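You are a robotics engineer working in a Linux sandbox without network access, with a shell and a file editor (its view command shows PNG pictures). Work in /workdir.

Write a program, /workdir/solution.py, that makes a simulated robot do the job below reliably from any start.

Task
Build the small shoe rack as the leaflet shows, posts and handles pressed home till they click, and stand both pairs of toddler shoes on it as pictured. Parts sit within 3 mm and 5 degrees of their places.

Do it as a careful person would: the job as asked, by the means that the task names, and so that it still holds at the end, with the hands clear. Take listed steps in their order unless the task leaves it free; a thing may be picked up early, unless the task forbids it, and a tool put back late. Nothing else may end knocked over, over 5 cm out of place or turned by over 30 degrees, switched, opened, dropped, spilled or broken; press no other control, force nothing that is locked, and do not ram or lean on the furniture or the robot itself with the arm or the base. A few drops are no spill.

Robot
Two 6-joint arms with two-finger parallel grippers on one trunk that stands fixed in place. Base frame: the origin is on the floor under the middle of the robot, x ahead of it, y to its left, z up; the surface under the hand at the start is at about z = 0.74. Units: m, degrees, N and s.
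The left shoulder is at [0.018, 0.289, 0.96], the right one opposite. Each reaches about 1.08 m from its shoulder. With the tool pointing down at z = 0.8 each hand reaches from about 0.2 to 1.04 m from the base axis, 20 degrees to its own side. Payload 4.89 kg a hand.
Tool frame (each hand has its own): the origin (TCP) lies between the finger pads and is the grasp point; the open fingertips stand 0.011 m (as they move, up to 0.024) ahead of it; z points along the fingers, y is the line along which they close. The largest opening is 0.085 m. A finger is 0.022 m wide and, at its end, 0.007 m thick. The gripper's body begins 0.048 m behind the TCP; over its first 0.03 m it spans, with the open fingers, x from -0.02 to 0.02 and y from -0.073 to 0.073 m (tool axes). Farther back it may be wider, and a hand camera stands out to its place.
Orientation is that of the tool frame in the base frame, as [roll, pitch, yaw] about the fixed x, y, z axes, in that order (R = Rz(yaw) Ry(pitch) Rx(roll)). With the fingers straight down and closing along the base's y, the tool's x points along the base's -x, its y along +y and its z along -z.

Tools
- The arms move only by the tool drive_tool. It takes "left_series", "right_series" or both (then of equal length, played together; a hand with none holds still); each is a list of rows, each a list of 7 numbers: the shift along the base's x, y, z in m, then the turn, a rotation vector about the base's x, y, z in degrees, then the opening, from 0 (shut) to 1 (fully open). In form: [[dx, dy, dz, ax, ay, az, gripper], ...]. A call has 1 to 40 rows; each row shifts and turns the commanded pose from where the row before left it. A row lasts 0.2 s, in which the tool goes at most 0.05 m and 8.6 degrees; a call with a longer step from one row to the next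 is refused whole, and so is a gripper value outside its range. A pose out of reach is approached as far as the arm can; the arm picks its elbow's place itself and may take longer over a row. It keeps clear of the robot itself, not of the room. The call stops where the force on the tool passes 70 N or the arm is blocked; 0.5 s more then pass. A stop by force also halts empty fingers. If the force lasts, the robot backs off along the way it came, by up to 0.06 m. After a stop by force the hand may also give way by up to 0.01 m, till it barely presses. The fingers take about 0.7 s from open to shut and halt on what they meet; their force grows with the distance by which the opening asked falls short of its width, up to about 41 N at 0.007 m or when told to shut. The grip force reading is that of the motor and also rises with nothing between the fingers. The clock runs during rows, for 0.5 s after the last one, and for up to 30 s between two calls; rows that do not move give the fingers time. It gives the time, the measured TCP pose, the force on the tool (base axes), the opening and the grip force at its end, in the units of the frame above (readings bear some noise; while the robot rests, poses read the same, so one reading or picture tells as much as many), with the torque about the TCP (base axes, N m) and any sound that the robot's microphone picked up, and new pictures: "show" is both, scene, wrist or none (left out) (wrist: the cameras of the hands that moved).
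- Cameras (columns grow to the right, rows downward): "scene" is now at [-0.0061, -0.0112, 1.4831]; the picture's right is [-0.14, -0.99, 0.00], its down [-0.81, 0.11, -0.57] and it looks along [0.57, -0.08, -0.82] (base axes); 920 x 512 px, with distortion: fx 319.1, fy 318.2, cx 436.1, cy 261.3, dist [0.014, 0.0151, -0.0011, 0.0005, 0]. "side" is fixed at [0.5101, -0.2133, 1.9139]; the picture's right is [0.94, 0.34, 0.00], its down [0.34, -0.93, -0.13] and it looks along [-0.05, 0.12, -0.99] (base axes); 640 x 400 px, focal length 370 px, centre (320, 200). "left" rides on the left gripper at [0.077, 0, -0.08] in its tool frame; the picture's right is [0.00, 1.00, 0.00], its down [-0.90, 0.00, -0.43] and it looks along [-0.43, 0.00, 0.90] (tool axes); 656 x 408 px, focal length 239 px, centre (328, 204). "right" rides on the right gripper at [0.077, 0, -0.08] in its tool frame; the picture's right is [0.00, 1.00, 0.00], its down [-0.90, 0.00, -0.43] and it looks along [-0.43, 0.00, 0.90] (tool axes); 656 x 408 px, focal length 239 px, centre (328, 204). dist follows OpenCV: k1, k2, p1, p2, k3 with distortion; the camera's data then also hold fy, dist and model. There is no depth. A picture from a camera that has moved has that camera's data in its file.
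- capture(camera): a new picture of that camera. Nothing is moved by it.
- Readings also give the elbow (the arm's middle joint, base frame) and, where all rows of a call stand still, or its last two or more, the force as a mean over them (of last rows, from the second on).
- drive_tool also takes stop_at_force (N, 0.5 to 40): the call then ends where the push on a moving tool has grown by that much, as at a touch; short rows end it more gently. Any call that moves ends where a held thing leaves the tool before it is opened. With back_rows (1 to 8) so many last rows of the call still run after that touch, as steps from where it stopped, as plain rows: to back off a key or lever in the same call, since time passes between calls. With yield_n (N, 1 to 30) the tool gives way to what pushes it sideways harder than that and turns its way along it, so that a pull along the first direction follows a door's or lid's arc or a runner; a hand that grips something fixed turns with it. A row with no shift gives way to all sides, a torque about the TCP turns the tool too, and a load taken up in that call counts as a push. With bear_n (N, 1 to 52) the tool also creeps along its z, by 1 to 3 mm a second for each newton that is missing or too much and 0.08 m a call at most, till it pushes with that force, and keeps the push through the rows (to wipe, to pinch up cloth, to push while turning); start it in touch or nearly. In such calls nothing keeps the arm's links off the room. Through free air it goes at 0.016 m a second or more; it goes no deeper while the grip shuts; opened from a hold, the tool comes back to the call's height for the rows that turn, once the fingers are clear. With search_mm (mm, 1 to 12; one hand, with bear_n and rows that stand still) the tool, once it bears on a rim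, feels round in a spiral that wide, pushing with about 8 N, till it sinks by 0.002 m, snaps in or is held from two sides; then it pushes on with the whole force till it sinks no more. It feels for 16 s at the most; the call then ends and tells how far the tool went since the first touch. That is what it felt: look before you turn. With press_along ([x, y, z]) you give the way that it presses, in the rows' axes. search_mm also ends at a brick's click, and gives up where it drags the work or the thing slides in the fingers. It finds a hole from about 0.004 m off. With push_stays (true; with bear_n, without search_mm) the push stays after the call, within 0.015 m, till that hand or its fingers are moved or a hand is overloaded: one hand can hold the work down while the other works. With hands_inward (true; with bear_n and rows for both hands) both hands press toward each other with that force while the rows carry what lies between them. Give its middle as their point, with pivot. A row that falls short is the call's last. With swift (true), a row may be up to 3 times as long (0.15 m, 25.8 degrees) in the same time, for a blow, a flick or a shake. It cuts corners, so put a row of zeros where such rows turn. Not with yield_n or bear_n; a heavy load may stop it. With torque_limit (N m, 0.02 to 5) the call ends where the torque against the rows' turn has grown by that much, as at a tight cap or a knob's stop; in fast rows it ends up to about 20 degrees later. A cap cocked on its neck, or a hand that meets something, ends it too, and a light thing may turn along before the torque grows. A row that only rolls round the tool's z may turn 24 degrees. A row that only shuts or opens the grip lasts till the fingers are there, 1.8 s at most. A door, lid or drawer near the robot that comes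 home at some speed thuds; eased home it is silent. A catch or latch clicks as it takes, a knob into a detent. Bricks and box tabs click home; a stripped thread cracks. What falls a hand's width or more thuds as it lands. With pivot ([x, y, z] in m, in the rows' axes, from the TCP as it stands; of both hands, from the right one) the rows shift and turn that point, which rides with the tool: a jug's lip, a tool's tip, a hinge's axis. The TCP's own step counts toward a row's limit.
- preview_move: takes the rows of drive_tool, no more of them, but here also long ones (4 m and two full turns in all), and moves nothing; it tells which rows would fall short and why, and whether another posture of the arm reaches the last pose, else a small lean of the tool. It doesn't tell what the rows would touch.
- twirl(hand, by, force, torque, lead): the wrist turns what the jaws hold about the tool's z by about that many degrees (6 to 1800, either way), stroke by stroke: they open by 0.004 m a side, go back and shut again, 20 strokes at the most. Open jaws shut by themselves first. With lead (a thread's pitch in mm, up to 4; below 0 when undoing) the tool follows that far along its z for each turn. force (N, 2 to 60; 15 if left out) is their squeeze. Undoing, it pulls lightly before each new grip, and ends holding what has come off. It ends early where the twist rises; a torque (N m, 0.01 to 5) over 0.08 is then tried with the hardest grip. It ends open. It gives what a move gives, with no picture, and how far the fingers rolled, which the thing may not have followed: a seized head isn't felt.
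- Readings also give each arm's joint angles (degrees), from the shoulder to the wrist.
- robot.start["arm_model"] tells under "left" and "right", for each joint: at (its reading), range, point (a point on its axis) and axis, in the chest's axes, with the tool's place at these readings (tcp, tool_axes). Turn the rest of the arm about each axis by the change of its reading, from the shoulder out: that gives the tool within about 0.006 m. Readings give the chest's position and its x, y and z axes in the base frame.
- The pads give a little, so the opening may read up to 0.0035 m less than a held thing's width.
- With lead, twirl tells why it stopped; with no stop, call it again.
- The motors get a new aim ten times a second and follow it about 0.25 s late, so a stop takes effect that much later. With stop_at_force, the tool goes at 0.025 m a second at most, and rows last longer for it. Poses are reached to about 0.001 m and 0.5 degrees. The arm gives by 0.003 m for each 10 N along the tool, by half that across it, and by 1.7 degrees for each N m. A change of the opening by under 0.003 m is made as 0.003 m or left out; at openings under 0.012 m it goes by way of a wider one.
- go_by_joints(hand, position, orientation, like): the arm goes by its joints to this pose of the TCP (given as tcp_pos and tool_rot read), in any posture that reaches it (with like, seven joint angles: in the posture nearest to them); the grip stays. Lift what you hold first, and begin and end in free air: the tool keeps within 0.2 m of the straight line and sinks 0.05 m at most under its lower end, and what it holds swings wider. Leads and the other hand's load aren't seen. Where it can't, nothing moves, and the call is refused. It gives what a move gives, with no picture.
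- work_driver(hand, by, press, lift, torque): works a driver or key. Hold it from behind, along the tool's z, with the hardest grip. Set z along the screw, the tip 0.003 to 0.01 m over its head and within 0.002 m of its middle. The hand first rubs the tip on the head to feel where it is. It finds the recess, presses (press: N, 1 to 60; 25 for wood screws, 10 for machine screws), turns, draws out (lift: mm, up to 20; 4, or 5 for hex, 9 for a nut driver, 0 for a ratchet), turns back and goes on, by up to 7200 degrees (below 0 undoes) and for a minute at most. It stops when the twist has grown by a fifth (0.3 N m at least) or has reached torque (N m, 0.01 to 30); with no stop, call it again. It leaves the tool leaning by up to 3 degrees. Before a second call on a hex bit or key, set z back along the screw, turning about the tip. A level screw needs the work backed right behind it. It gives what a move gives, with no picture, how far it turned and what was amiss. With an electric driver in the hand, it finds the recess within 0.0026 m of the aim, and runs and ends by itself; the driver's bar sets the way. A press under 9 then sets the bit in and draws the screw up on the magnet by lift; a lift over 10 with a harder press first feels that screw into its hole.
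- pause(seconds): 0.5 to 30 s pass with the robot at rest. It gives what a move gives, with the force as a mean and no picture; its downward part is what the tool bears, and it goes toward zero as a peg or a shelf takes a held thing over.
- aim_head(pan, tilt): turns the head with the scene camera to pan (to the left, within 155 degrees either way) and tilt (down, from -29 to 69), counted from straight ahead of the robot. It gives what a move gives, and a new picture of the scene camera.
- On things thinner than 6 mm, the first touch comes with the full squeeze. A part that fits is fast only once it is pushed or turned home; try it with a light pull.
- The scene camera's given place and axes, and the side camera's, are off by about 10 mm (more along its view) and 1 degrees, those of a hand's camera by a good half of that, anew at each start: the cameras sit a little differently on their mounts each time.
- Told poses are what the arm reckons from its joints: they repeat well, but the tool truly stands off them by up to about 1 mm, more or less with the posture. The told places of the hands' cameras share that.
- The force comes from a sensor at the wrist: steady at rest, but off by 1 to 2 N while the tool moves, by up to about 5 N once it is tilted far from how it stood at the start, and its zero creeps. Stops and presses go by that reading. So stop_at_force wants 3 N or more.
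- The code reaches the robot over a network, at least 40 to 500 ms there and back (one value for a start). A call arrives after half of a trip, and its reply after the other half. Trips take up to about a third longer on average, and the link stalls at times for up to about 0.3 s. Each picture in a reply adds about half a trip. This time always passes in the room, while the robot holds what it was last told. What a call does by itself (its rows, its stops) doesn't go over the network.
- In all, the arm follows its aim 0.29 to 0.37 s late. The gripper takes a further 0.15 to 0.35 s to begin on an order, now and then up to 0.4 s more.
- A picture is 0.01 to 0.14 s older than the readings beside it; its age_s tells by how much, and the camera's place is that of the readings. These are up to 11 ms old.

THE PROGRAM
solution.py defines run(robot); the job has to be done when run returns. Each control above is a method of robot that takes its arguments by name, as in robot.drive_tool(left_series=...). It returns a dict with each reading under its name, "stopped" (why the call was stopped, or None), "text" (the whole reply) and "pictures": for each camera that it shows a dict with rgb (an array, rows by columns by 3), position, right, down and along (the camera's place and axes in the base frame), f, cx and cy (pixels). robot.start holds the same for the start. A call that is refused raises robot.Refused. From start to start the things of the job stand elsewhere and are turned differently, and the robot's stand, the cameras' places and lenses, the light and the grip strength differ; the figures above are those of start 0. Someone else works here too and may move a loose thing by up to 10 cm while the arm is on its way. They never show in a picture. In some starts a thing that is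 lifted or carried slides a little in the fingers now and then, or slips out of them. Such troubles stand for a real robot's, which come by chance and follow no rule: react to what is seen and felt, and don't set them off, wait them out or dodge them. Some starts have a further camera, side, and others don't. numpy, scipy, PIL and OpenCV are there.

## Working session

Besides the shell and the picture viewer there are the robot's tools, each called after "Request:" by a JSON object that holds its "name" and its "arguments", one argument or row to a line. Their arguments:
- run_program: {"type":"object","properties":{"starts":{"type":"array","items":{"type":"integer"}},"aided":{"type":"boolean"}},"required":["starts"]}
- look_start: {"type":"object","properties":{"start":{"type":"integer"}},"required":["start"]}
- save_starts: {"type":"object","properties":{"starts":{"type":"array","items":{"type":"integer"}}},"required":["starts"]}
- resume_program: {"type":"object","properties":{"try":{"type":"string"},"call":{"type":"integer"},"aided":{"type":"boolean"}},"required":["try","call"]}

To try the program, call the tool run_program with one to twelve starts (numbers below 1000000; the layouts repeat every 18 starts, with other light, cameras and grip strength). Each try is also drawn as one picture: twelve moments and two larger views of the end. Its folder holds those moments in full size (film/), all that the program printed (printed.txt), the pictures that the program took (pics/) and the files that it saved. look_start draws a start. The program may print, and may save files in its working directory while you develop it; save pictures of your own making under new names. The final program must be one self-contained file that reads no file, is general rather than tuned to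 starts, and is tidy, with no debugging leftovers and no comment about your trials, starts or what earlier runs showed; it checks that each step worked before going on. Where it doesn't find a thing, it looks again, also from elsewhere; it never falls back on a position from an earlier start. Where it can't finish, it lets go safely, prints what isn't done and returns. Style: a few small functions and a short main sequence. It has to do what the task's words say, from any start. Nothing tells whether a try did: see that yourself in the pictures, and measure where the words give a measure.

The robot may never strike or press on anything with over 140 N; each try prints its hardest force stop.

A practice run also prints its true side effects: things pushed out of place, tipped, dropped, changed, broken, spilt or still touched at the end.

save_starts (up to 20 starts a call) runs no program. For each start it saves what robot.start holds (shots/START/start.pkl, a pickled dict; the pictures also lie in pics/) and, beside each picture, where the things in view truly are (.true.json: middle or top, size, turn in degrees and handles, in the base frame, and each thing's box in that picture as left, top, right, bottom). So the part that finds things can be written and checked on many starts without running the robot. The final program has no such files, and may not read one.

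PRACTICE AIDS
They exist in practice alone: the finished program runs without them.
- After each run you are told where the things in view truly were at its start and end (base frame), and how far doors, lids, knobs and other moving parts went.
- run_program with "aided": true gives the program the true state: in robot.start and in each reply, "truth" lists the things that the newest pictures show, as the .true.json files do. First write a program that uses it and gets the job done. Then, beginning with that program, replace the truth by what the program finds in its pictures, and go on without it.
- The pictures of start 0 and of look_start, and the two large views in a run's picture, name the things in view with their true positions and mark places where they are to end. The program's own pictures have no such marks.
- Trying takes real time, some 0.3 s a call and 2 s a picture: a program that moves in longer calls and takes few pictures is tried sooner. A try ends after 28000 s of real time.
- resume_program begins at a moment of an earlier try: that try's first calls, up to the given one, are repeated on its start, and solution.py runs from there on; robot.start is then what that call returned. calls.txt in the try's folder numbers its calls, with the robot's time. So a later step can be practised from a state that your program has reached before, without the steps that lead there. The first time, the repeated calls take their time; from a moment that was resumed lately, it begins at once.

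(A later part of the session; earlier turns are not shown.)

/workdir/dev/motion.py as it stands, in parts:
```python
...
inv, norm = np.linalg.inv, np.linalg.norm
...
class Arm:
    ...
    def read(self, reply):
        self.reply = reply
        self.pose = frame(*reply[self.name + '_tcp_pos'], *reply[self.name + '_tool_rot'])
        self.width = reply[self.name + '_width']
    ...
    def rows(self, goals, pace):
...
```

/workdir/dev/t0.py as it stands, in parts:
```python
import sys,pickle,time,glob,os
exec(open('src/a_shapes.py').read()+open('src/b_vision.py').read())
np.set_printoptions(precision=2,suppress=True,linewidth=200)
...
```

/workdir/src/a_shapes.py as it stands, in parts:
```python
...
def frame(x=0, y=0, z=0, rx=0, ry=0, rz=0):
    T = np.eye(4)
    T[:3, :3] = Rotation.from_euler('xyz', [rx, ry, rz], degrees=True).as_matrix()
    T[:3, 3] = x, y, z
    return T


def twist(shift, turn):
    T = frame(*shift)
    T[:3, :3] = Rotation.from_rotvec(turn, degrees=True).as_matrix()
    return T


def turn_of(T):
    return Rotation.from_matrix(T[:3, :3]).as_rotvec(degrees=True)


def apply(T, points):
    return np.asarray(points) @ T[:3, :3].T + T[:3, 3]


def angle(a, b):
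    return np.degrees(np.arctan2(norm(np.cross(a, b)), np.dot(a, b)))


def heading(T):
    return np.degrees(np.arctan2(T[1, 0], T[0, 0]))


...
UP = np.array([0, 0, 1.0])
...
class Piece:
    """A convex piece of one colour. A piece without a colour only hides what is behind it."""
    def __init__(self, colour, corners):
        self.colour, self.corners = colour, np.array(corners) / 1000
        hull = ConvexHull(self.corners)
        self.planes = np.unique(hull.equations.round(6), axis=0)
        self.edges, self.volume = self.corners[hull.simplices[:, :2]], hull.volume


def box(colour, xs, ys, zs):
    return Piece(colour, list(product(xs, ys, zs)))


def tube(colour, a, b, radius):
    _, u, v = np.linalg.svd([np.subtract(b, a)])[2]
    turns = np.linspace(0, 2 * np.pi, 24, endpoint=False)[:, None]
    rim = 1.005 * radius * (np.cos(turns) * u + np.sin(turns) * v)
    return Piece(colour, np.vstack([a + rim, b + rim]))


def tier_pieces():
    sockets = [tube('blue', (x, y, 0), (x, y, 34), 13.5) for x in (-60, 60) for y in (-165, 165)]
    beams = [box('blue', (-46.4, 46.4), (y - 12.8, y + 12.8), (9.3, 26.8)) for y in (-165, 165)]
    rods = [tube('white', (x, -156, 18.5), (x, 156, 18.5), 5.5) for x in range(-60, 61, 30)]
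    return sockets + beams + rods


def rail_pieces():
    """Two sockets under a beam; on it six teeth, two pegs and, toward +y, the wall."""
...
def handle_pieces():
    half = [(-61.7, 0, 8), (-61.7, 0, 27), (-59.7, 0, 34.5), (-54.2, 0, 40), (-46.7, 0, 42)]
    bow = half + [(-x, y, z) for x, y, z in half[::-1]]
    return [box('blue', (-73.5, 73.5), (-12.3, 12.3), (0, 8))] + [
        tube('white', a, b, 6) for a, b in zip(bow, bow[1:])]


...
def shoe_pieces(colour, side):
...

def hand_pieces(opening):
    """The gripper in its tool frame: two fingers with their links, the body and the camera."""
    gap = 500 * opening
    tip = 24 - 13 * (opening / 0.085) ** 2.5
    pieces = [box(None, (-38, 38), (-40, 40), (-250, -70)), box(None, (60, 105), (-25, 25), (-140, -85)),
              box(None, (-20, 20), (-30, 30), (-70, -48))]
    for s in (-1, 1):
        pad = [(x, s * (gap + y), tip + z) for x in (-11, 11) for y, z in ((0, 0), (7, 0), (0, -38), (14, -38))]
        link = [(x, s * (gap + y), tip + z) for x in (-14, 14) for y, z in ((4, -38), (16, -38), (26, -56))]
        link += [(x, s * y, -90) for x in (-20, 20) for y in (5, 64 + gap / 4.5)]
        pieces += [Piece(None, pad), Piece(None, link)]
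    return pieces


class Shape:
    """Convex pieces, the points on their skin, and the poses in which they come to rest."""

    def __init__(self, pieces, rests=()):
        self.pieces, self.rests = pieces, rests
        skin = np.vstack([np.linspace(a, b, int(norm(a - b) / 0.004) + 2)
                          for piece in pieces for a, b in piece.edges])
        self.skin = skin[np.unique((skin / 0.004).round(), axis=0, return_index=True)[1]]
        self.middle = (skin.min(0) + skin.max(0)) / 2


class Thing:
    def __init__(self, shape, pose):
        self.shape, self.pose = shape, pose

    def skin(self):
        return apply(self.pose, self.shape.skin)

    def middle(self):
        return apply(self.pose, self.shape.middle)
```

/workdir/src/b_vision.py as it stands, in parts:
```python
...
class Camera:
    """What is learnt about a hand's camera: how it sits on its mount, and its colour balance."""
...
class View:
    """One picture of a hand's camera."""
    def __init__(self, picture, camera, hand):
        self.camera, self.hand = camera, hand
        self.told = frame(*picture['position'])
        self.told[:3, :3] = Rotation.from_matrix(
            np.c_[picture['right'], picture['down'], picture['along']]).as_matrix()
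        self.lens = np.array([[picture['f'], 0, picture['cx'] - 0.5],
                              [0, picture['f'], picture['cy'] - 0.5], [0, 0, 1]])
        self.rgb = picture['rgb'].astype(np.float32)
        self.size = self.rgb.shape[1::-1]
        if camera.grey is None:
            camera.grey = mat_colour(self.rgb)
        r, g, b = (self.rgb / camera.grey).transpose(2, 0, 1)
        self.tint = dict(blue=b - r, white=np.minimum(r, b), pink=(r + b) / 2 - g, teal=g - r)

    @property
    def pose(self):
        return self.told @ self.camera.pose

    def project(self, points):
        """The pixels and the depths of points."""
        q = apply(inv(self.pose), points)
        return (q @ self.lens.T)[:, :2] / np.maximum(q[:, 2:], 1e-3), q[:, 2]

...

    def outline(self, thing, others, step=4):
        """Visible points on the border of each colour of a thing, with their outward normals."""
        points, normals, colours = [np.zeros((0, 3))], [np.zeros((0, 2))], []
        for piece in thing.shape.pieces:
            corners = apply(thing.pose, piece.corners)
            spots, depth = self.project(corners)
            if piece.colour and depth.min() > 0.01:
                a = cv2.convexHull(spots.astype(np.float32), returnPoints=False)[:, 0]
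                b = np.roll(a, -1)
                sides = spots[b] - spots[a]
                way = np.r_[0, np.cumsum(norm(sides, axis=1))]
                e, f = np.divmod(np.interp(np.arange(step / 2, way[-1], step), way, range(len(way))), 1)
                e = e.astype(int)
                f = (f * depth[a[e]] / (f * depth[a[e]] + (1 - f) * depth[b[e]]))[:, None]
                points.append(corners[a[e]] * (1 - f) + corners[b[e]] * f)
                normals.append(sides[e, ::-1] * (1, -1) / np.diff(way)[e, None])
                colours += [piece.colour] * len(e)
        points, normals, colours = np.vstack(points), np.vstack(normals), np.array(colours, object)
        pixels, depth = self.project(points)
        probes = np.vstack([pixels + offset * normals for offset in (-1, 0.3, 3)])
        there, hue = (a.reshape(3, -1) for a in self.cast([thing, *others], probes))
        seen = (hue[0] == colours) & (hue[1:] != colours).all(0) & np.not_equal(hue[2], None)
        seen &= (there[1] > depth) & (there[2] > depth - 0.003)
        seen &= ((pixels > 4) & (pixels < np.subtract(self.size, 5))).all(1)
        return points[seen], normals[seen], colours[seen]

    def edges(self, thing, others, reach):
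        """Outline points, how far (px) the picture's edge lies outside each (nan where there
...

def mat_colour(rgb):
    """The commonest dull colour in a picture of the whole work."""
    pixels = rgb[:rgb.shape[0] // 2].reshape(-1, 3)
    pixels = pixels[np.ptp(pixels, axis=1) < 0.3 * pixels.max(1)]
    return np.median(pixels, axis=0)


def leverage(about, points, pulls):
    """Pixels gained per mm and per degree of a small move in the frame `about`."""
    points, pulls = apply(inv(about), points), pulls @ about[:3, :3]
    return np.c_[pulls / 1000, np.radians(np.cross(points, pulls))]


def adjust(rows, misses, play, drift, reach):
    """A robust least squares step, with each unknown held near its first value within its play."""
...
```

```bash
cd /workdir && python3 - <<'E'
import re
s=open('src/b_vision.py').read()
a=s.index('def mat_colour'); b=s.index('def leverage')
s=s[:a]+'''def mat_colour(rgb):
    """The commonest dull colour in a picture of the whole work."""
    pixels = cv2.blur(rgb, (5, 5))[:rgb.shape[0] // 2].reshape(-1, 3)
    pixels = pixels[np.ptp(pixels, axis=1) < 0.35 * pixels.max(1)]
    colour = np.median(pixels, axis=0)
    for _ in range(10):
        colour = pixels[norm(pixels - colour, axis=1) < 0.25 * norm(colour)].mean(0)
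    return colour


'''+s[b:]
s+='''

def refine(views, group, others, play, reaches=(6, 4, 2.5), about=None):
    """Moves a group of things as one onto the edges in the pictures. `play` says how far
    (mm, degrees) it is likely to be off along and about the axes of the frame `about`."""
    about = frame(*group[0].middle()) if about is None else about
    drift = np.zeros(6)
    for reach in reaches:
        points, misses, pulls = map(np.concatenate, zip(*(
            view.edges(thing, [t for t in group + others if t is not thing], reach)
            for view in views for thing in group)))
        step = adjust(leverage(about, points, pulls), misses, play, drift, reach)
        drift += step
        moved = about @ twist(step[:3] / 1000, step[3:])
        for thing in group:
            thing.pose = moved @ inv(about) @ thing.pose
        about = moved
    return drift


def support(views, group, others):
    """The share of the things' visible outline that lies on an edge in the pictures."""
    misses = np.concatenate([view.edges(thing, [t for t in group + others if t is not thing], 2.5)[1]
                             for view in views for thing in group])
    return np.sum(abs(misses) < 1.5) / (len(misses) + 5)


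def calibrate(views, tier):
    """Finds how the cameras sit on the hands, and the tier, from many views of the tier."""
    cameras = list({id(view.camera): view.camera for view in views}.values())
    play = np.r_[20, 20, 10, 0.01, 0.01, 3, np.tile([6, 6, 6, 0.7, 0.7, 0.7], len(cameras))]
    drift, whole = np.zeros(len(play)), tier.shape
    ends = Shape([piece for piece in whole.pieces if piece.colour == 'blue'])
    for reach in (14, 12, 9, 6, 4, 3, 2.5):
        tier.shape, rows, misses = ends if reach > 5 else whole, [], []
        for view in views:
            points, miss, pulls = view.edges(tier, [], reach)
            own = -leverage(view.pose, points, pulls)
            rows.append(np.hstack([leverage(tier.pose, points, pulls)]
                                  + [own * (camera is view.camera) for camera in cameras]))
            misses.append(miss)
        step = adjust(np.vstack(rows), np.concatenate(misses), play, drift, reach)
        drift += step
        for item, part in zip([tier, *cameras], step.reshape(-1, 6)):
            item.pose = item.pose @ twist(part[:3] / 1000, part[3:])
'''
open('src/b_vision.py','w').write(s)
E
cat > dev/h.py <<'E'
import sys,pickle,time,glob,os
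for f in sorted(glob.glob('/workdir/src/[a-z]_*.py')): exec(compile(open(f).read(),f,'exec'))
np.set_printoptions(precision=2,suppress=True,linewidth=200)
STARTS=(0,4,5,6,7,9,11,12,13,14,15,17)
_h={}
def hand_shape(w):
    w=round(w,3)
    if w not in _h: _h[w]=Shape(hand_pieces(w))
    return _h[w]
def load(f,cams):
    d=pickle.load(open(f,'rb')); h=d['hand']; st=d['state']
    v=View(d['pic'],cams[h],Thing(hand_shape(st[h+'_width']),frame(*st[h+'_tcp_pos'],*st[h+'_tool_rot'])))
    v.truth=d['truth']; return v
def draw(view,things,sc=1.5,hand=False):
    im=cv2.resize(np.clip(view.rgb*(2.5 if hand else 1),0,255).astype(np.uint8),None,fx=sc,fy=sc,interpolation=cv2.INTER_CUBIC)
    for t in things:
        P,miss,_=view.edges(t,[o for o in things if o is not t],2.5)
        for a,m in zip((view.project(P)[0]+.5)*sc-.5,miss): cv2.circle(im,tuple(np.round(a*16).astype(int).tolist()),14,(0,255,0) if abs(m)<1.5 else (255,0,0),-1,cv2.LINE_AA,4)
    if hand:
        for p in view.hand.shape.pieces:
            q=view.project(apply(view.hand.pose,p.corners))[0]
            cv2.polylines(im,[cv2.convexHull(np.clip(q*sc,-5000,5000).astype(np.int32))],True,(255,255,0),1)
    return im
def save(name,ims,cols=2):
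    ims=[i[::-1,::-1] for i in ims]
    h=max(i.shape[0] for i in ims); w=max(i.shape[1] for i in ims)
    W=np.zeros((h*((len(ims)+cols-1)//cols),w*cols,3),np.uint8)
    for n,i in enumerate(ims): W[n//cols*h:n//cols*h+i.shape[0],n%cols*w:n%cols*w+i.shape[1]]=i
    cv2.imwrite(name,W[...,::-1])
E
cat > dev/t1.py <<'E'
exec(open('dev/h.py').read())
T=Shape(tier_pieces()); out={}
for s in STARTS:
    cams=dict(left=Camera(),right=Camera())
    V=[load(f'runs/009_start{s}/{h}_{n}.pkl',cams) for h in cams for n in 'o c0 c1 c2 c3'.split()]
    t=[t for t in V[0].truth if t['name']=='bottom tier'][0]
    tier=Thing(T,frame(t['centre'][0]+.006,t['centre'][1]-.005,.745)); t0=time.time()
    calibrate(V,tier)
    print(s,(tier.pose[:3,3]-[*t['centre'][:2],.75])*1000,round(heading(tier.pose)-t['yaw']-90,2),[np.r_[c.pose[:3,3]*1000,turn_of(c.pose)] for c in cams.values()],support(V,[tier],[]).round(2),cams['left'].grey.astype(int),round(time.time()-t0,1))
    out[s]=({k:(c.pose,c.grey) for k,c in cams.items()},tier.pose)
pickle.dump(out,open('v/cal.pkl','wb'))
V=[load(f'runs/009_start17/{n}.pkl',cams) for n in 'left_c1 post0_c rail0_c post1_d'.split()]
save('v/a.png',[draw(v,[tier],1,True) for v in V])
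E
python3 dev/t1.py
```

```text
0 [ 0.09 -0.    1.71] -0.14 [array([ 2.11,  0.83,  4.35, -0.53,  0.15, -0.23]), array([ 0.29,  2.48, -6.51, -0.47, -0.12,  0.26])] 0.97 [86 82 82] 0.3
4 [-0.24 -0.32  0.72] 0.2 [array([ 0.57,  5.99, -2.32, -0.32,  0.26,  0.09]), array([ 4.63, -3.44,  0.38,  0.41,  0.39, -0.01])] 0.96 [69 68 71] 0.3
5 [-0.39  0.3   1.88] -0.13 [array([  3.66,   0.68, -12.9 ,   0.19,   0.51,   0.27]), array([-4.11, -0.96,  1.49, -0.69,  0.33,  0.15])] 0.94 [84 76 74] 0.3
6 [0.51 0.   1.53] 0.09 [array([ 2.77,  5.53, -8.68,  0.36, -0.22, -0.45]), array([-2.07,  0.6 ,  5.93, -0.23, -0.23,  0.15])] 0.92 [97 85 78] 0.3
7 [-0.14 -0.8   2.05] -0.27 [array([ 1.69, -4.7 , -3.04,  0.2 ,  0.03, -0.16]), array([ -6.77,   2.5 , -10.17,  -0.56,   0.21,  -0.34])] 0.93 [72 68 69] 0.3
9 [-0.38  0.68  1.73] -0.27 [array([ 2.49, -2.69, -4.09, -0.33, -0.96, -0.51]), array([-1.54,  4.57,  2.42,  0.27, -0.11,  0.39])] 0.94 [68 61 58] 0.3
11 [0.39 0.07 1.35] -0.01 [array([0.48, 2.59, 8.05, 0.54, 0.57, 0.28]), array([-0.93,  1.72, -1.82,  0.35,  0.26, -0.19])] 0.96 [79 74 76] 0.4
12 [ 0.74 -0.72  2.45] 0.22 [array([  3.87,   0.9 , -12.34,  -0.24,  -0.03,   0.04]), array([ 0.26,  1.19,  3.92, -0.07, -0.12, -0.32])] 0.95 [74 69 73] 0.3
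13 [ 0.38 -0.39  2.45] -0.28 [array([ 7.83,  1.75, 10.64, -0.19, -0.17,  0.32]), array([ 1.48,  3.53,  0.32, -0.12,  0.36, -0.08])] 0.95 [82 73 75] 0.4
14 [-0.83 -0.11  1.43] 0.28 [array([-3.36, -4.34, -5.38, -0.17,  0.1 , -0.16]), array([ 1.25, -3.35, -0.94, -0.13, -0.31,  0.06])] 0.93 [61 58 56] 0.3
15 [ 0.26 -0.5   1.43] -0.23 [array([ 5.13,  0.39, -2.69,  0.11,  0.06, -0.2 ]), array([-4.86, -3.46, 13.11, -0.3 ,  0.38,  0.06])] 0.96 [82 75 72] 0.4
17 [-0.47 -0.76  1.56] 0.25 [array([-2.13,  6.96,  1.48, -0.66,  0.73, -0.32]), array([ 2.55,  5.58, -3.92,  0.57, -0.31,  0.06])] 0.93 [63 60 62] 0.3
```

View /workdir/v/a.png

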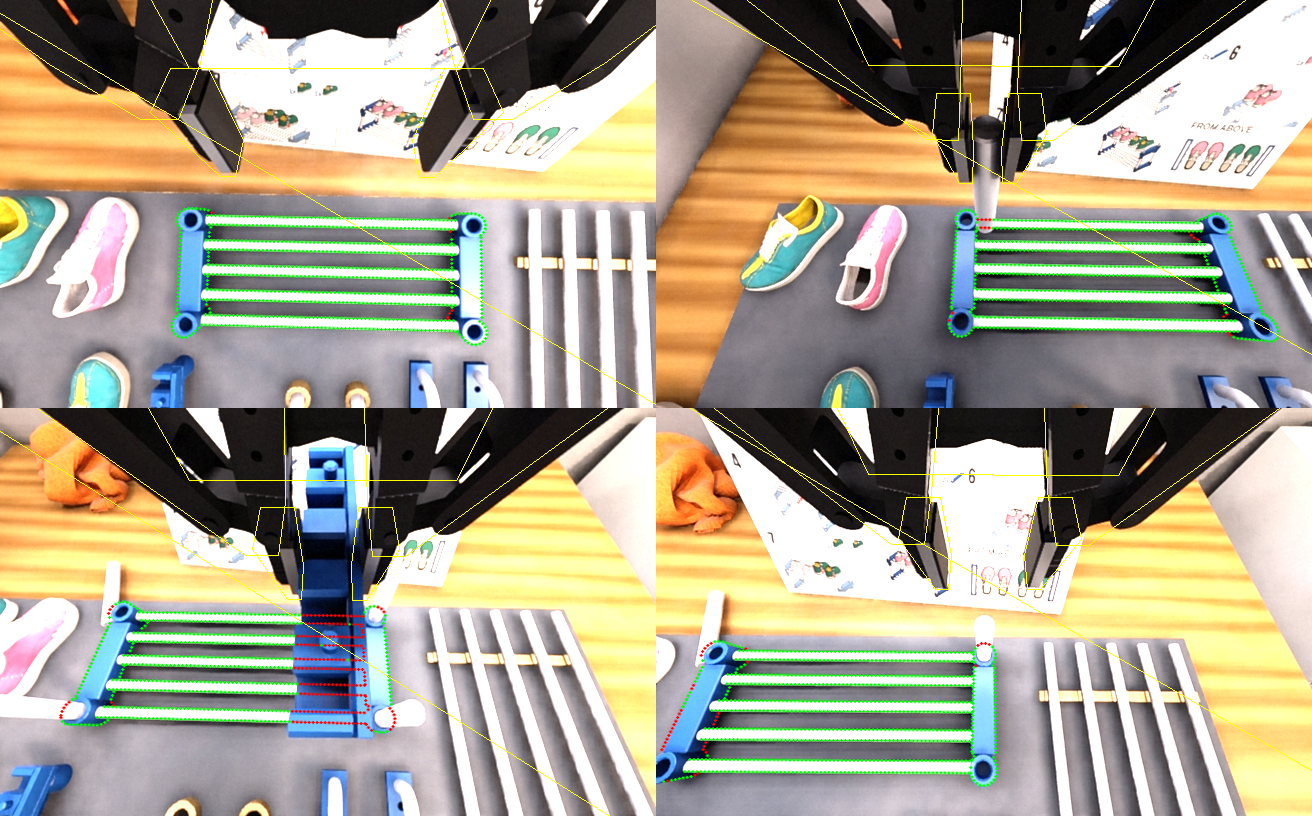

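```bash
cd /workdir && cat > dev/t2.py <<'E'
exec(open('dev/h.py').read())
from scipy.optimize import minimize
cal=pickle.load(open('v/cal.pkl','rb'))
def cams_of(s):
    c={}
    for k,(p,g) in cal[s][0].items(): c[k]=Camera(); c[k].pose=p; c[k].grey=g
    return c
V=[]
for s in (17,4,13):
    c=cams_of(s)
    for n in 'left_c1 post0_c rail0_c post1_d'.split():
        f=f'runs/009_start{s}/{n}.pkl'; v=load(f,c); d=pickle.load(open(f,'rb')); v.w=d['state'][d['hand']+'_width']
        v.dark=(cv2.blur(v.rgb,(3,3)).max(2)<.62*v.camera.grey.mean()); V.append(v)
def pieces(w,x):
    gap=500*w; tip=24-13*(w/.085)**2.5; P=[[(a,b,c) for a in(-20,20) for b in(-30,30) for c in(-80,x[0])]]
    for s in(-1,1):
        P.append([(a,s*(gap+y),tip+z) for a in(-11,11) for y,z in((0,0),(7,0),(0,-38),(x[1],-38))])
        P.append([(a,s*(gap+y),tip+z) for a in(-x[2],x[2]) for y,z in((x[3],-38),(x[4],x[5]),(x[6],x[7]))]+[(a,s*y,-90) for a in(-20,20) for y in(x[8],x[9]+gap*x[10])])
    return P
def mask(v,x):
    m=np.zeros(v.size[::-1],np.uint8)
    for p in pieces(v.w,x):
        q=v.project(apply(v.hand.pose,np.array(p)/1000))[0]
        cv2.fillConvexPoly(m,cv2.convexHull((q*16).astype(np.int32)),1,8,4)
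    return m>0
def cost(x): return sum(3*(v.dark&~m)[235:].sum()+(m&~v.dark)[235:].sum() for v in V for m in [mask(v,x)])
x=np.array([-60,14,14,4,20,-38,30,-50,5,64,.22]); st=np.r_[np.ones(10),.02]; best=cost(x)
for k in (4,2,1):
  for _ in range(6):
    for i in range(len(x)):
        for sg in(-1,1):
            y=x.copy(); y[i]+=sg*k*st[i]; c=cost(y)
            if c<best: best,x=c,y
print(x,best)
ims=[]
for v in V[4:8]:
    im=np.clip(v.rgb*2,0,255).astype(np.uint8); cv2.drawContours(im,cv2.findContours(mask(v,x).astype(np.uint8),cv2.RETR_LIST,1)[0],-1,(255,0,0)); ims.append(im[190:])
save('v/a.png',ims)
E
python3 dev/t2.py
```

```text
[-55.    13.    13.     4.    13.   -42.    31.   -50.     2.    68.    -0.16] 147150
```

View /workdir/v/a.png

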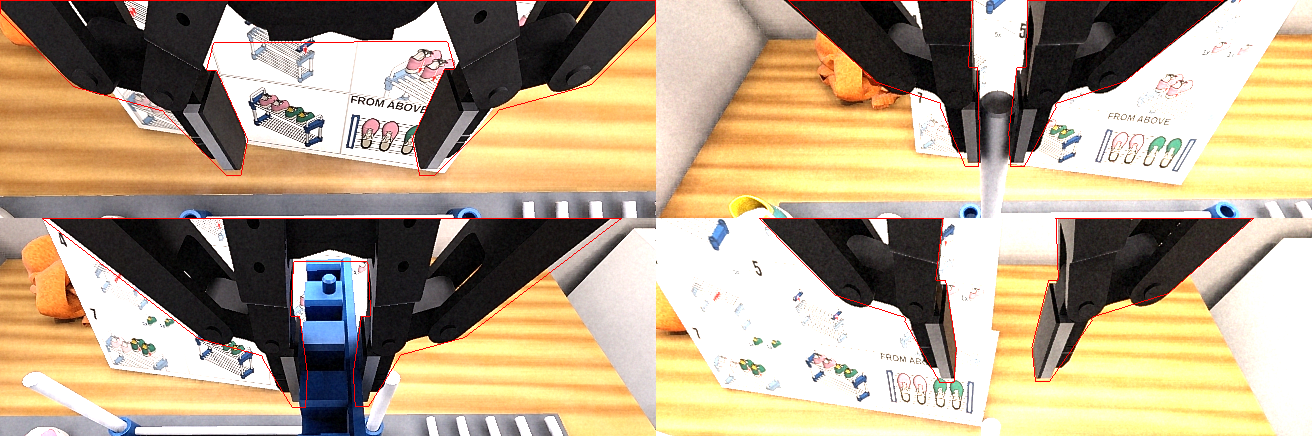

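```bash
cd /workdir && python3 - <<'E'
s=open('src/a_shapes.py').read()
a=s.index('def hand_pieces')
s=s[:a]+'''def hand_pieces(opening):
    """The gripper in its tool frame: its body, its camera and two fingers with their links."""
    gap, tip = 500 * opening, 24 - 13 * (opening / 0.085) ** 2.5
    pieces = [box(None, (-38, 38), (-40, 40), (-250, -75)), box(None, (60, 105), (-25, 25), (-140, -85)),
              box(None, (-20, 20), (-30, 30), (-75, -55))]
    for s in (-1, 1):
        pad = [(x, s * (gap + y), tip + z) for x in (-11, 11) for y, z in ((0, 0), (7, 0), (0, -38), (13, -38))]
        link = [(x, s * (gap + y), tip + z) for x in (-13, 13) for y, z in ((4, -38), (15, -38), (32, -47))]
        link += [(x, s * y, -90) for x in (-20, 20) for y in (2, 68)]
        pieces += [Piece(None, pad), Piece(None, link)]
    return pieces


class Shape:
    """Convex pieces, with points on their skin and some coloured points from within."""

    def __init__(self, pieces):
        self.pieces = pieces
        skin = np.vstack([np.linspace(a, b, int(norm(a - b) / 0.004) + 2)
                          for piece in pieces for a, b in piece.edges])
        self.skin = skin[np.unique((skin / 0.004).round(), axis=0, return_index=True)[1]]
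        self.middle = (skin.min(0) + skin.max(0)) / 2
        points = np.vstack([np.linspace(a, b, int(norm(a - b) / 0.004) + 2) for a, b in [(0 * UP, UP)]])


class Thing:
    def __init__(self, shape, pose):
        self.shape, self.pose = shape, pose

    def skin(self):
        return apply(self.pose, self.shape.skin)

    def middle(self):
        return apply(self.pose, self.shape.middle)
'''
s=s.replace('''        self.edges, self.volume = self.corners[hull.simplices[:, :2]], hull.volume
''','''        skin = np.vstack([np.linspace(a, b, int(norm(a - b) / 0.003) + 2)
                          for a, b in self.corners[hull.simplices[:, :2]]])
        self.skin = skin[np.unique((skin / 0.004).round(), axis=0, return_index=True)[1]]
''')
a=s.index('class Shape'); b=s.index('class Thing')
s=s[:a]+'''class Shape:
    """Convex pieces. Those in the telling colours give the marks by which it is searched for."""

    def __init__(self, pieces, telling=('blue', 'white')):
        self.pieces, self.skin = pieces, np.vstack([piece.skin for piece in pieces])
        self.middle = (self.skin.min(0) + self.skin.max(0)) / 2
        marks = [(p.colour, point) for p in pieces if p.colour in telling
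                 for point in p.skin + np.clip((p.corners.mean(0) - p.skin) / 2, -0.003, 0.003)]
        self.marks = marks[::len(marks) // 70 + 1]


'''+s[b:]
open('src/a_shapes.py','w').write(s)
s=open('src/b_vision.py').read()
s=s.replace('''teal=g - r)
''','''teal=g - r)
        total, least = (r + g + b) / 3 + 0.1, np.minimum(np.minimum(r, g), b)
        self.likeness = {colour: np.clip(value, -1, 1) for colour, value in dict(
            blue=np.minimum(b - r - 0.35 * total, 2 * (b - 1.15 * g)) / total * 6,
            white=np.minimum(least - 1.45, 3 * (least / total - 0.72)) * 4,
            pink=np.minimum(r - g - 0.15 * total, 2 * (b - g)) / total * 10,
            teal=np.minimum(g - r - 0.3 * total, 2 * (1.2 * g - b)) / total * 6,
            wood=np.minimum(r - b - 0.3 * total, 3 * (g - b)) / total * 8).items()})
'''.replace('.items()})','.items()}'))
s=s.replace('''    def outline(self''','''    def uncovered(self, things):
        """A mask that is 1 where neither the hand nor one of the things is."""
        mask = np.ones(self.size[::-1], np.float32)
        for thing in [self.hand, *things]:
            for piece in thing.shape.pieces:
                spots, depth = self.project(apply(thing.pose, piece.corners))
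                if depth.min() > 0.001:
                    cv2.fillConvexPoly(mask, cv2.convexHull(spots.round().astype(np.int32)), 0)
        return cv2.erode(mask, np.ones((3, 3)))

    def flatten(self, image, grid, size):
        """An image of this view, laid onto the plane whose cells `grid` takes to the base frame."""
        to_pixels = self.lens @ (inv(self.pose) @ grid)[:3, [0, 1, 3]]
        return cv2.warpPerspective(image, to_pixels, size, flags=cv2.INTER_LINEAR | cv2.WARP_INVERSE_MAP)

    def outline(self''')
s+='''

CELL, RIM = 0.004, 50


def guesses(views, shape, rests, others, corner, size):
    """The poses, best first, at which the shape's marks meet their colours where nothing known is.
    It is tried in each rest and heading on a level grid of `size` cells that begins at `corner`."""
    masks, layers, found = [view.uncovered(others) for view in views], {}, []

    def layer(colour, level):
        if (colour, level) not in layers:
            grid = frame(*corner + CELL * np.array([-RIM, -RIM, level])) @ np.diag([CELL, CELL, 1, 1])
            votes = sum(view.flatten(np.dstack([view.likeness[colour] * mask, mask]), grid,
                                     np.add(size, 2 * RIM)) for view, mask in zip(views, masks))
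            layers[colour, level] = votes[..., 0] / (votes[..., 1] + 0.5)
        return layers[colour, level]

    colours, marks = zip(*shape.marks)
    for rest in rests:
        radius = norm((apply(rest, marks) - apply(rest, shape.middle))[:, :2], axis=1).max()
        for yaw in np.linspace(0, 360, int(radius / 0.012) * 10 + 1, endpoint=False):
            pose = frame(rz=yaw) @ rest
            pose[:2, 3] -= apply(pose, shape.middle)[:2]
            cells = (apply(pose, marks) / CELL).round().astype(int) + (RIM, RIM, 0)
            score = sum(layer(colour, k)[j:j + size[1], i:i + size[0]]
                        for colour, (i, j, k) in zip(colours, cells)) / len(marks)
            for _ in range(2):
                _, best, _, (i, j) = cv2.minMaxLoc(score)
                cv2.circle(score, (i, j), 6, -1, -1)
                found.append((best, frame(*corner + (i * CELL, j * CELL, 0)) @ pose))
    return sorted(found, key=lambda guess: -guess[0])
'''
open('src/b_vision.py','w').write(s)
E
cat >> dev/h.py <<'E'
cal=pickle.load(open('/workdir/v/cal.pkl','rb'))
def cams_of(s):
    c={}
    for k,(p,g) in cal[s][0].items(): c[k]=Camera(); c[k].pose=p; c[k].grey=g
    return c
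E
cat > dev/t3.py <<'E'
exec(open('dev/h.py').read())
ims=[]
for s,n in ((0,'left_s1'),(13,'right_s0'),(9,'left_s0'),(15,'right_s1'),(6,'left_o'),(17,'post3_a')):
    v=load(f'runs/009_start{s}/{n}.pkl',cams_of(s))
    im=np.zeros_like(v.rgb)
    for c,col in dict(blue=(0,0,255),white=(255,255,255),pink=(255,80,160),teal=(0,220,160),wood=(120,80,0)).items(): im+=(v.likeness[c][...,None]+1)/2*col
    ims.append(np.clip(im*v.uncovered([])[...,None]+40,0,255).astype(np.uint8))
save('v/a.png',ims)
E
python3 dev/t3.py
```

```text
(no output)
```

View /workdir/v/a.png

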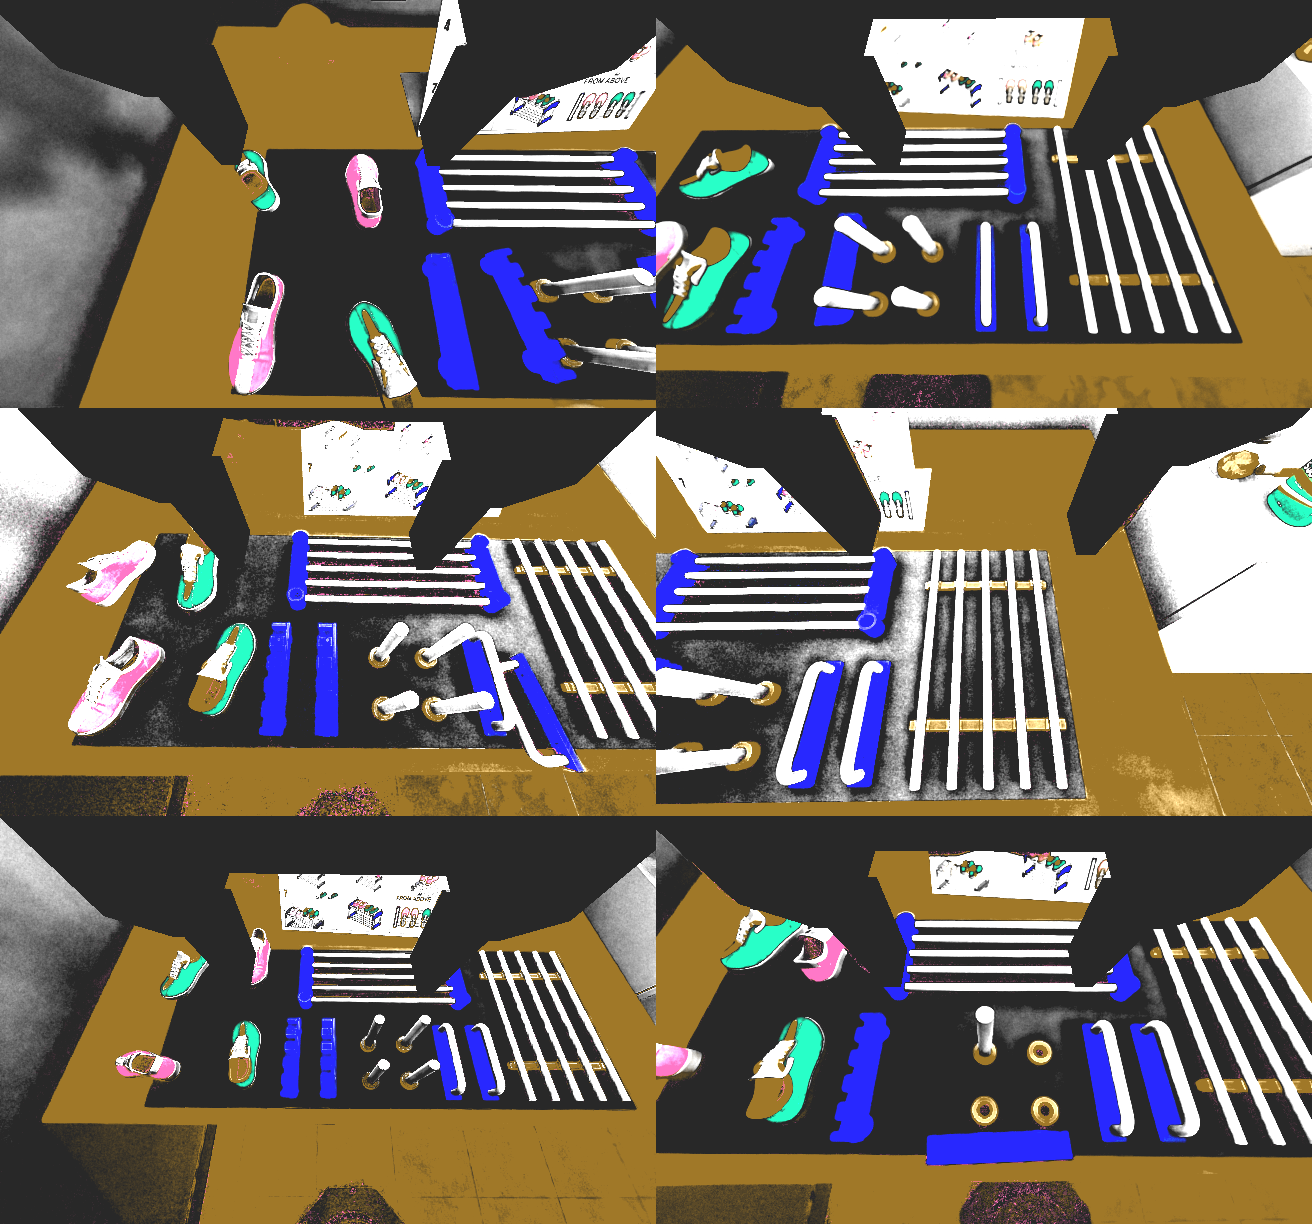

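```bash
cd /workdir && python3 - <<'E'
s=open('src/b_vision.py').read()
s=s.replace('''        self.likeness = {''','''        ground = np.maximum(cv2.morphologyEx(cv2.blur(least, (3, 3)), cv2.MORPH_OPEN, np.ones((35, 35))), 0.9)
        self.likeness = {''')
s=s.replace("np.minimum(least - 1.45, 3 * (least / total - 0.72)) * 4","np.minimum(least / ground - 1.3, 3 * (least / total - 0.72)) * 4")
open('src/b_vision.py','w').write(s)
E
cat > dev/t4.py <<'E'
exec(open('dev/h.py').read())
def mm(x=0,y=0,z=0,**k): return frame(x/1000,y/1000,z/1000,**k)
K=dict(post=(Shape([tube('white',(0,0,0),(0,0,125),8)]),[mm(),mm(z=8,ry=90)],4),
 rod=(Shape([tube('white',(-171,0,0),(171,0,0),5.5)]),[mm(z=13)],5),
 pink=(Shape(shoe_pieces('pink',1),('pink',)),[mm()],2),teal=(Shape(shoe_pieces('teal',1),('teal',)),[mm()],2),
 rail=(Shape(rail_pieces()),[mm(),mm(z=13,rx=90)],2),handle=(Shape(handle_pieces()),[mm(),mm(z=14,rx=102.2)],2))
T=Shape(tier_pieces())
NAMES=dict(post='rack post',rod='shelf rod',pink='pink',teal='teal',rail='end rail',handle='xx')
def settle(views,thing,others):
    refine(views,[thing],others,np.array([10,10,.5,.5,.5,10]))
    return support(views,[thing],others)
for s in map(int,sys.argv[1:]):
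    cams=cams_of(s); tier=Thing(T,cal[s][1]); known=[tier]
    V=[load(f'runs/009_start{s}/{h}_{n}.pkl',cams) for h in cams for n in 'o s0 s1'.split()]
    tr=sum((v.truth for v in V),[])
    for name,(shape,rests,n) in K.items():
        t0=time.time()
        for i in range(n+1):
            G=guesses(V,shape,rests,known,tier.pose[:3,3]+(-.34,-.6,0),(115,305)); C=[]
            for sc,P in G:
                if all(norm(apply(P,shape.middle)-apply(Q,shape.middle))>.015 or norm(turn_of(P@inv(Q)))>30 for _,Q in C): C.append((sc,P))
                if len(C)==4: break
            R=[]
            for sc,P in C:
                t=Thing(shape,P); R.append((settle(V,t,known),sc,t))
            su,sc,t=max(R,key=lambda r:r[0])
            c=[x for x in tr if NAMES[name] in x['name']]
            e=min(((t.middle()-x['centre'])*1000 for x in c),key=norm) if c else 0
            print(s,name,i,'EXTRA' if i==n else '',np.array([r[1] for r in R]),np.array([r[0] for r in R]),np.round(e,1),round(heading(t.pose)),round(angle(t.pose[:3,2],UP)))
            if i<n: known.append(t)
        print('   t',round(time.time()-t0,1))
    save(f'v/s{s}.png',[draw(v,known,1) for v in V])
E
python3 dev/t4.py 0 6
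```

```text
0 post 0  [0.84 0.76 0.7  0.69] [0.85 0.75 0.52 0.46] [0.3 1.  2.1] 2 0
0 post 1  [0.75 0.7  0.69 0.64] [0.81 0.52 0.46 0.45] [0.  0.6 2.1] 3 0
0 post 2  [0.7  0.69 0.64 0.64] [0.52 0.46 0.45 0.35] [ 171.4 -386.1  -52.3] -6 90
0 post 3  [0.69 0.68 0.64 0.64] [0.44 0.51 0.35 0.53] [ 172.2 -301.6  -52.3] 171 90
0 post 4 EXTRA [0.69 0.68 0.64 0.63] [0.44 0.51 0.35 0.52] [ 172.6 -216.7  -52.3] 166 90
   t 2.4
0 rod 0  [0.88 0.87 0.85 0.82] [0.91 0.97 0.91 0.97] [-0.9 -0.   1.8] 180 0
0 rod 1  [0.88 0.86 0.85 0.81] [0.91 0.97 0.91 0.96] [-0.4 -0.2  1.8] 0 0
0 rod 2  [0.88 0.85 0.76 0.75] [0.91 0.91 0.81 0.79] [-0.5 -0.3  1.8] 0 0
0 rod 3  [0.57 0.55 0.53 0.52] [0.97 0.97 0.93 0.97] [-0.8 -0.2  1.6] 0 0
0 rod 4  [0.57 0.53 0.51 0.49] [0.97 0.93 0.87 0.87] [-0.7 -0.1  1.8] 0 0
0 rod 5 EXTRA [0.29 0.29 0.28 0.28] [0.14 0.36 0.28 0.24] [207.7 409.3   1.6] -179 0
   t 2.2
0 pink 0  [0.05 0.   0.   0.  ] [0.19 0.   0.   0.  ] [ -2.5 -24.6   2.7] 171 0
0 pink 1  [0. 0. 0. 0.] [0. 0. 0. 0.] [-339.9 -875.     2.7] 49 0
0 pink 2 EXTRA [0. 0. 0. 0.] [0.03 0.09 0.   0.  ] [-337.5 -871.8    2.7] 41 0
   t 4.1
0 teal 0  [0. 0. 0. 0.] [0.03 0.09 0.   0.  ] [-103.5 -862.8    2.7] 41 0
0 teal 1  [0. 0. 0. 0.] [0.   0.09 0.   0.  ] [-101.9 -851.1    2.7] 20 0
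0 teal 2 EXTRA [0. 0. 0. 0.] [0.09 0.   0.   0.  ] [-103.6 -839.8    2.7] -1 0
   t 6.2
0 rail 0  [0.88 0.86 0.75 0.73] [0.97 0.84 0.93 0.76] [0.4 0.2 1.4] 180 0
0 rail 1  [0.75 0.73 0.53 0.52] [0.93 0.76 0.23 0.2 ] [-0.  -0.2  1.3] 10 0
0 rail 2 EXTRA [0.35 0.33 0.26 0.23] [0.29 0.21 0.22 0.25] [  12.5 -319.2    1.4] -1 0
   t 4.2
0 handle 0  [0.86 0.75 0.36 0.36] [0.93 0.94 0.18 0.17] 0 -9 102
0 handle 1  [0.86 0.36 0.36 0.36] [0.93 0.18 0.17 0.19] 0 179 102
0 handle 2 EXTRA [0.36 0.36 0.36 0.34] [0.18 0.17 0.19 0.17] 0 -88 0
   t 4.2
6 post 0  [0.75 0.66 0.62 0.61] [0.78 0.82 0.43 0.43] [ 0.6 -0.2  1.9] -2 0
6 post 1  [0.71 0.62 0.61 0.61] [0.82 0.43 0.43 0.77] [0.4 0.1 2. ] 0 0
6 post 2  [0.62 0.61 0.61 0.61] [0.43 0.43 0.77 0.51] [0.5 0.4 1.9] -2 0
6 post 3  [0.62 0.61 0.61 0.57] [0.43 0.43 0.51 0.41] [ 174.3 -301.3  -52.4] 171 90
6 post 4 EXTRA [0.62 0.6  0.57 0.55] [0.43 0.37 0.43 0.38] [ 175.4 -386.8  -52.5] 179 90
   t 2.4
6 rod 0  [0.89 0.88 0.87 0.85] [0.98 0.97 0.98 0.97] [1.1 0.  1.9] -180 0
6 rod 1  [0.88 0.85 0.82 0.79] [0.97 0.97 0.97 0.97] [ 1.1 -0.1  1.9] 0 0
6 rod 2  [0.88 0.85 0.81 0.78] [0.97 0.97 0.98 0.98] [ 1.2 -0.1  1.9] 0 0
6 rod 3  [0.88 0.85 0.75 0.73] [0.97 0.97 0.89 0.88] [ 1.  -0.1  1.8] 0 0
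6 rod 4  [0.56 0.54 0.48 0.47] [0.98 0.98 0.86 0.86] [ 1.1 -0.2  1.9] 0 0
6 rod 5 EXTRA [0.32 0.3  0.29 0.27] [0.24 0.26 0.32 0.36] [209.4  77.9   1.4] -8 0
   t 2.4
6 pink 0  [-0.01 -0.04 -0.08 -0.09] [0.26 0.3  0.33 0.04] [-15.9  -0.5   2.5] 173 0
6 pink 1  [ 0.02  0.01 -0.03 -0.05] [0.91 0.46 0.15 0.08] [-0.8 -0.9  2.5] 173 0
6 pink 2 EXTRA [ 0.    0.   -0.04 -0.09] [0.05 0.8  0.13 0.06] [-7.4 -0.5  2.5] 173 0
   t 3.0
6 teal 0  [0.19 0.14 0.14 0.01] [0.19 0.43 0.27 0.28] [ 1.  -3.7  2.6] -13 0
6 teal 1  [0.03 0.02 0.   0.  ] [0.86 0.34 0.34 0.47] [-0.7 -1.3  2.5] 154 0
6 teal 2 EXTRA [0. 0. 0. 0.] [0.34 0.35 0.87 0.47] [-0.8 -1.3  2.5] 154 0
   t 3.8
6 rail 0  [0.86 0.84 0.81 0.78] [0.92 0.79 0.94 0.85] [ 0.3 -0.1  1.5] -180 0
6 rail 1  [0.86 0.84 0.65 0.62] [0.92 0.79 0.22 0.23] [0.3 0.  1.4] -180 0
6 rail 2 EXTRA [0.09 0.   0.   0.  ] [0.17 0.09 0.92 0.03] [ 0.4 -0.   1.4] -180 0
   t 3.9
6 handle 0  [0.76 0.74 0.73 0.69] [0.94 0.89 0.89 0.94] 0 0 0
6 handle 1  [0.74 0.73 0.33 0.3 ] [0.89 0.89 0.59 0.58] 0 -180 0
6 handle 2 EXTRA [0.28 0.28 0.25 0.24] [0.2  0.21 0.24 0.22] 0 -87 0
   t 4.0
```

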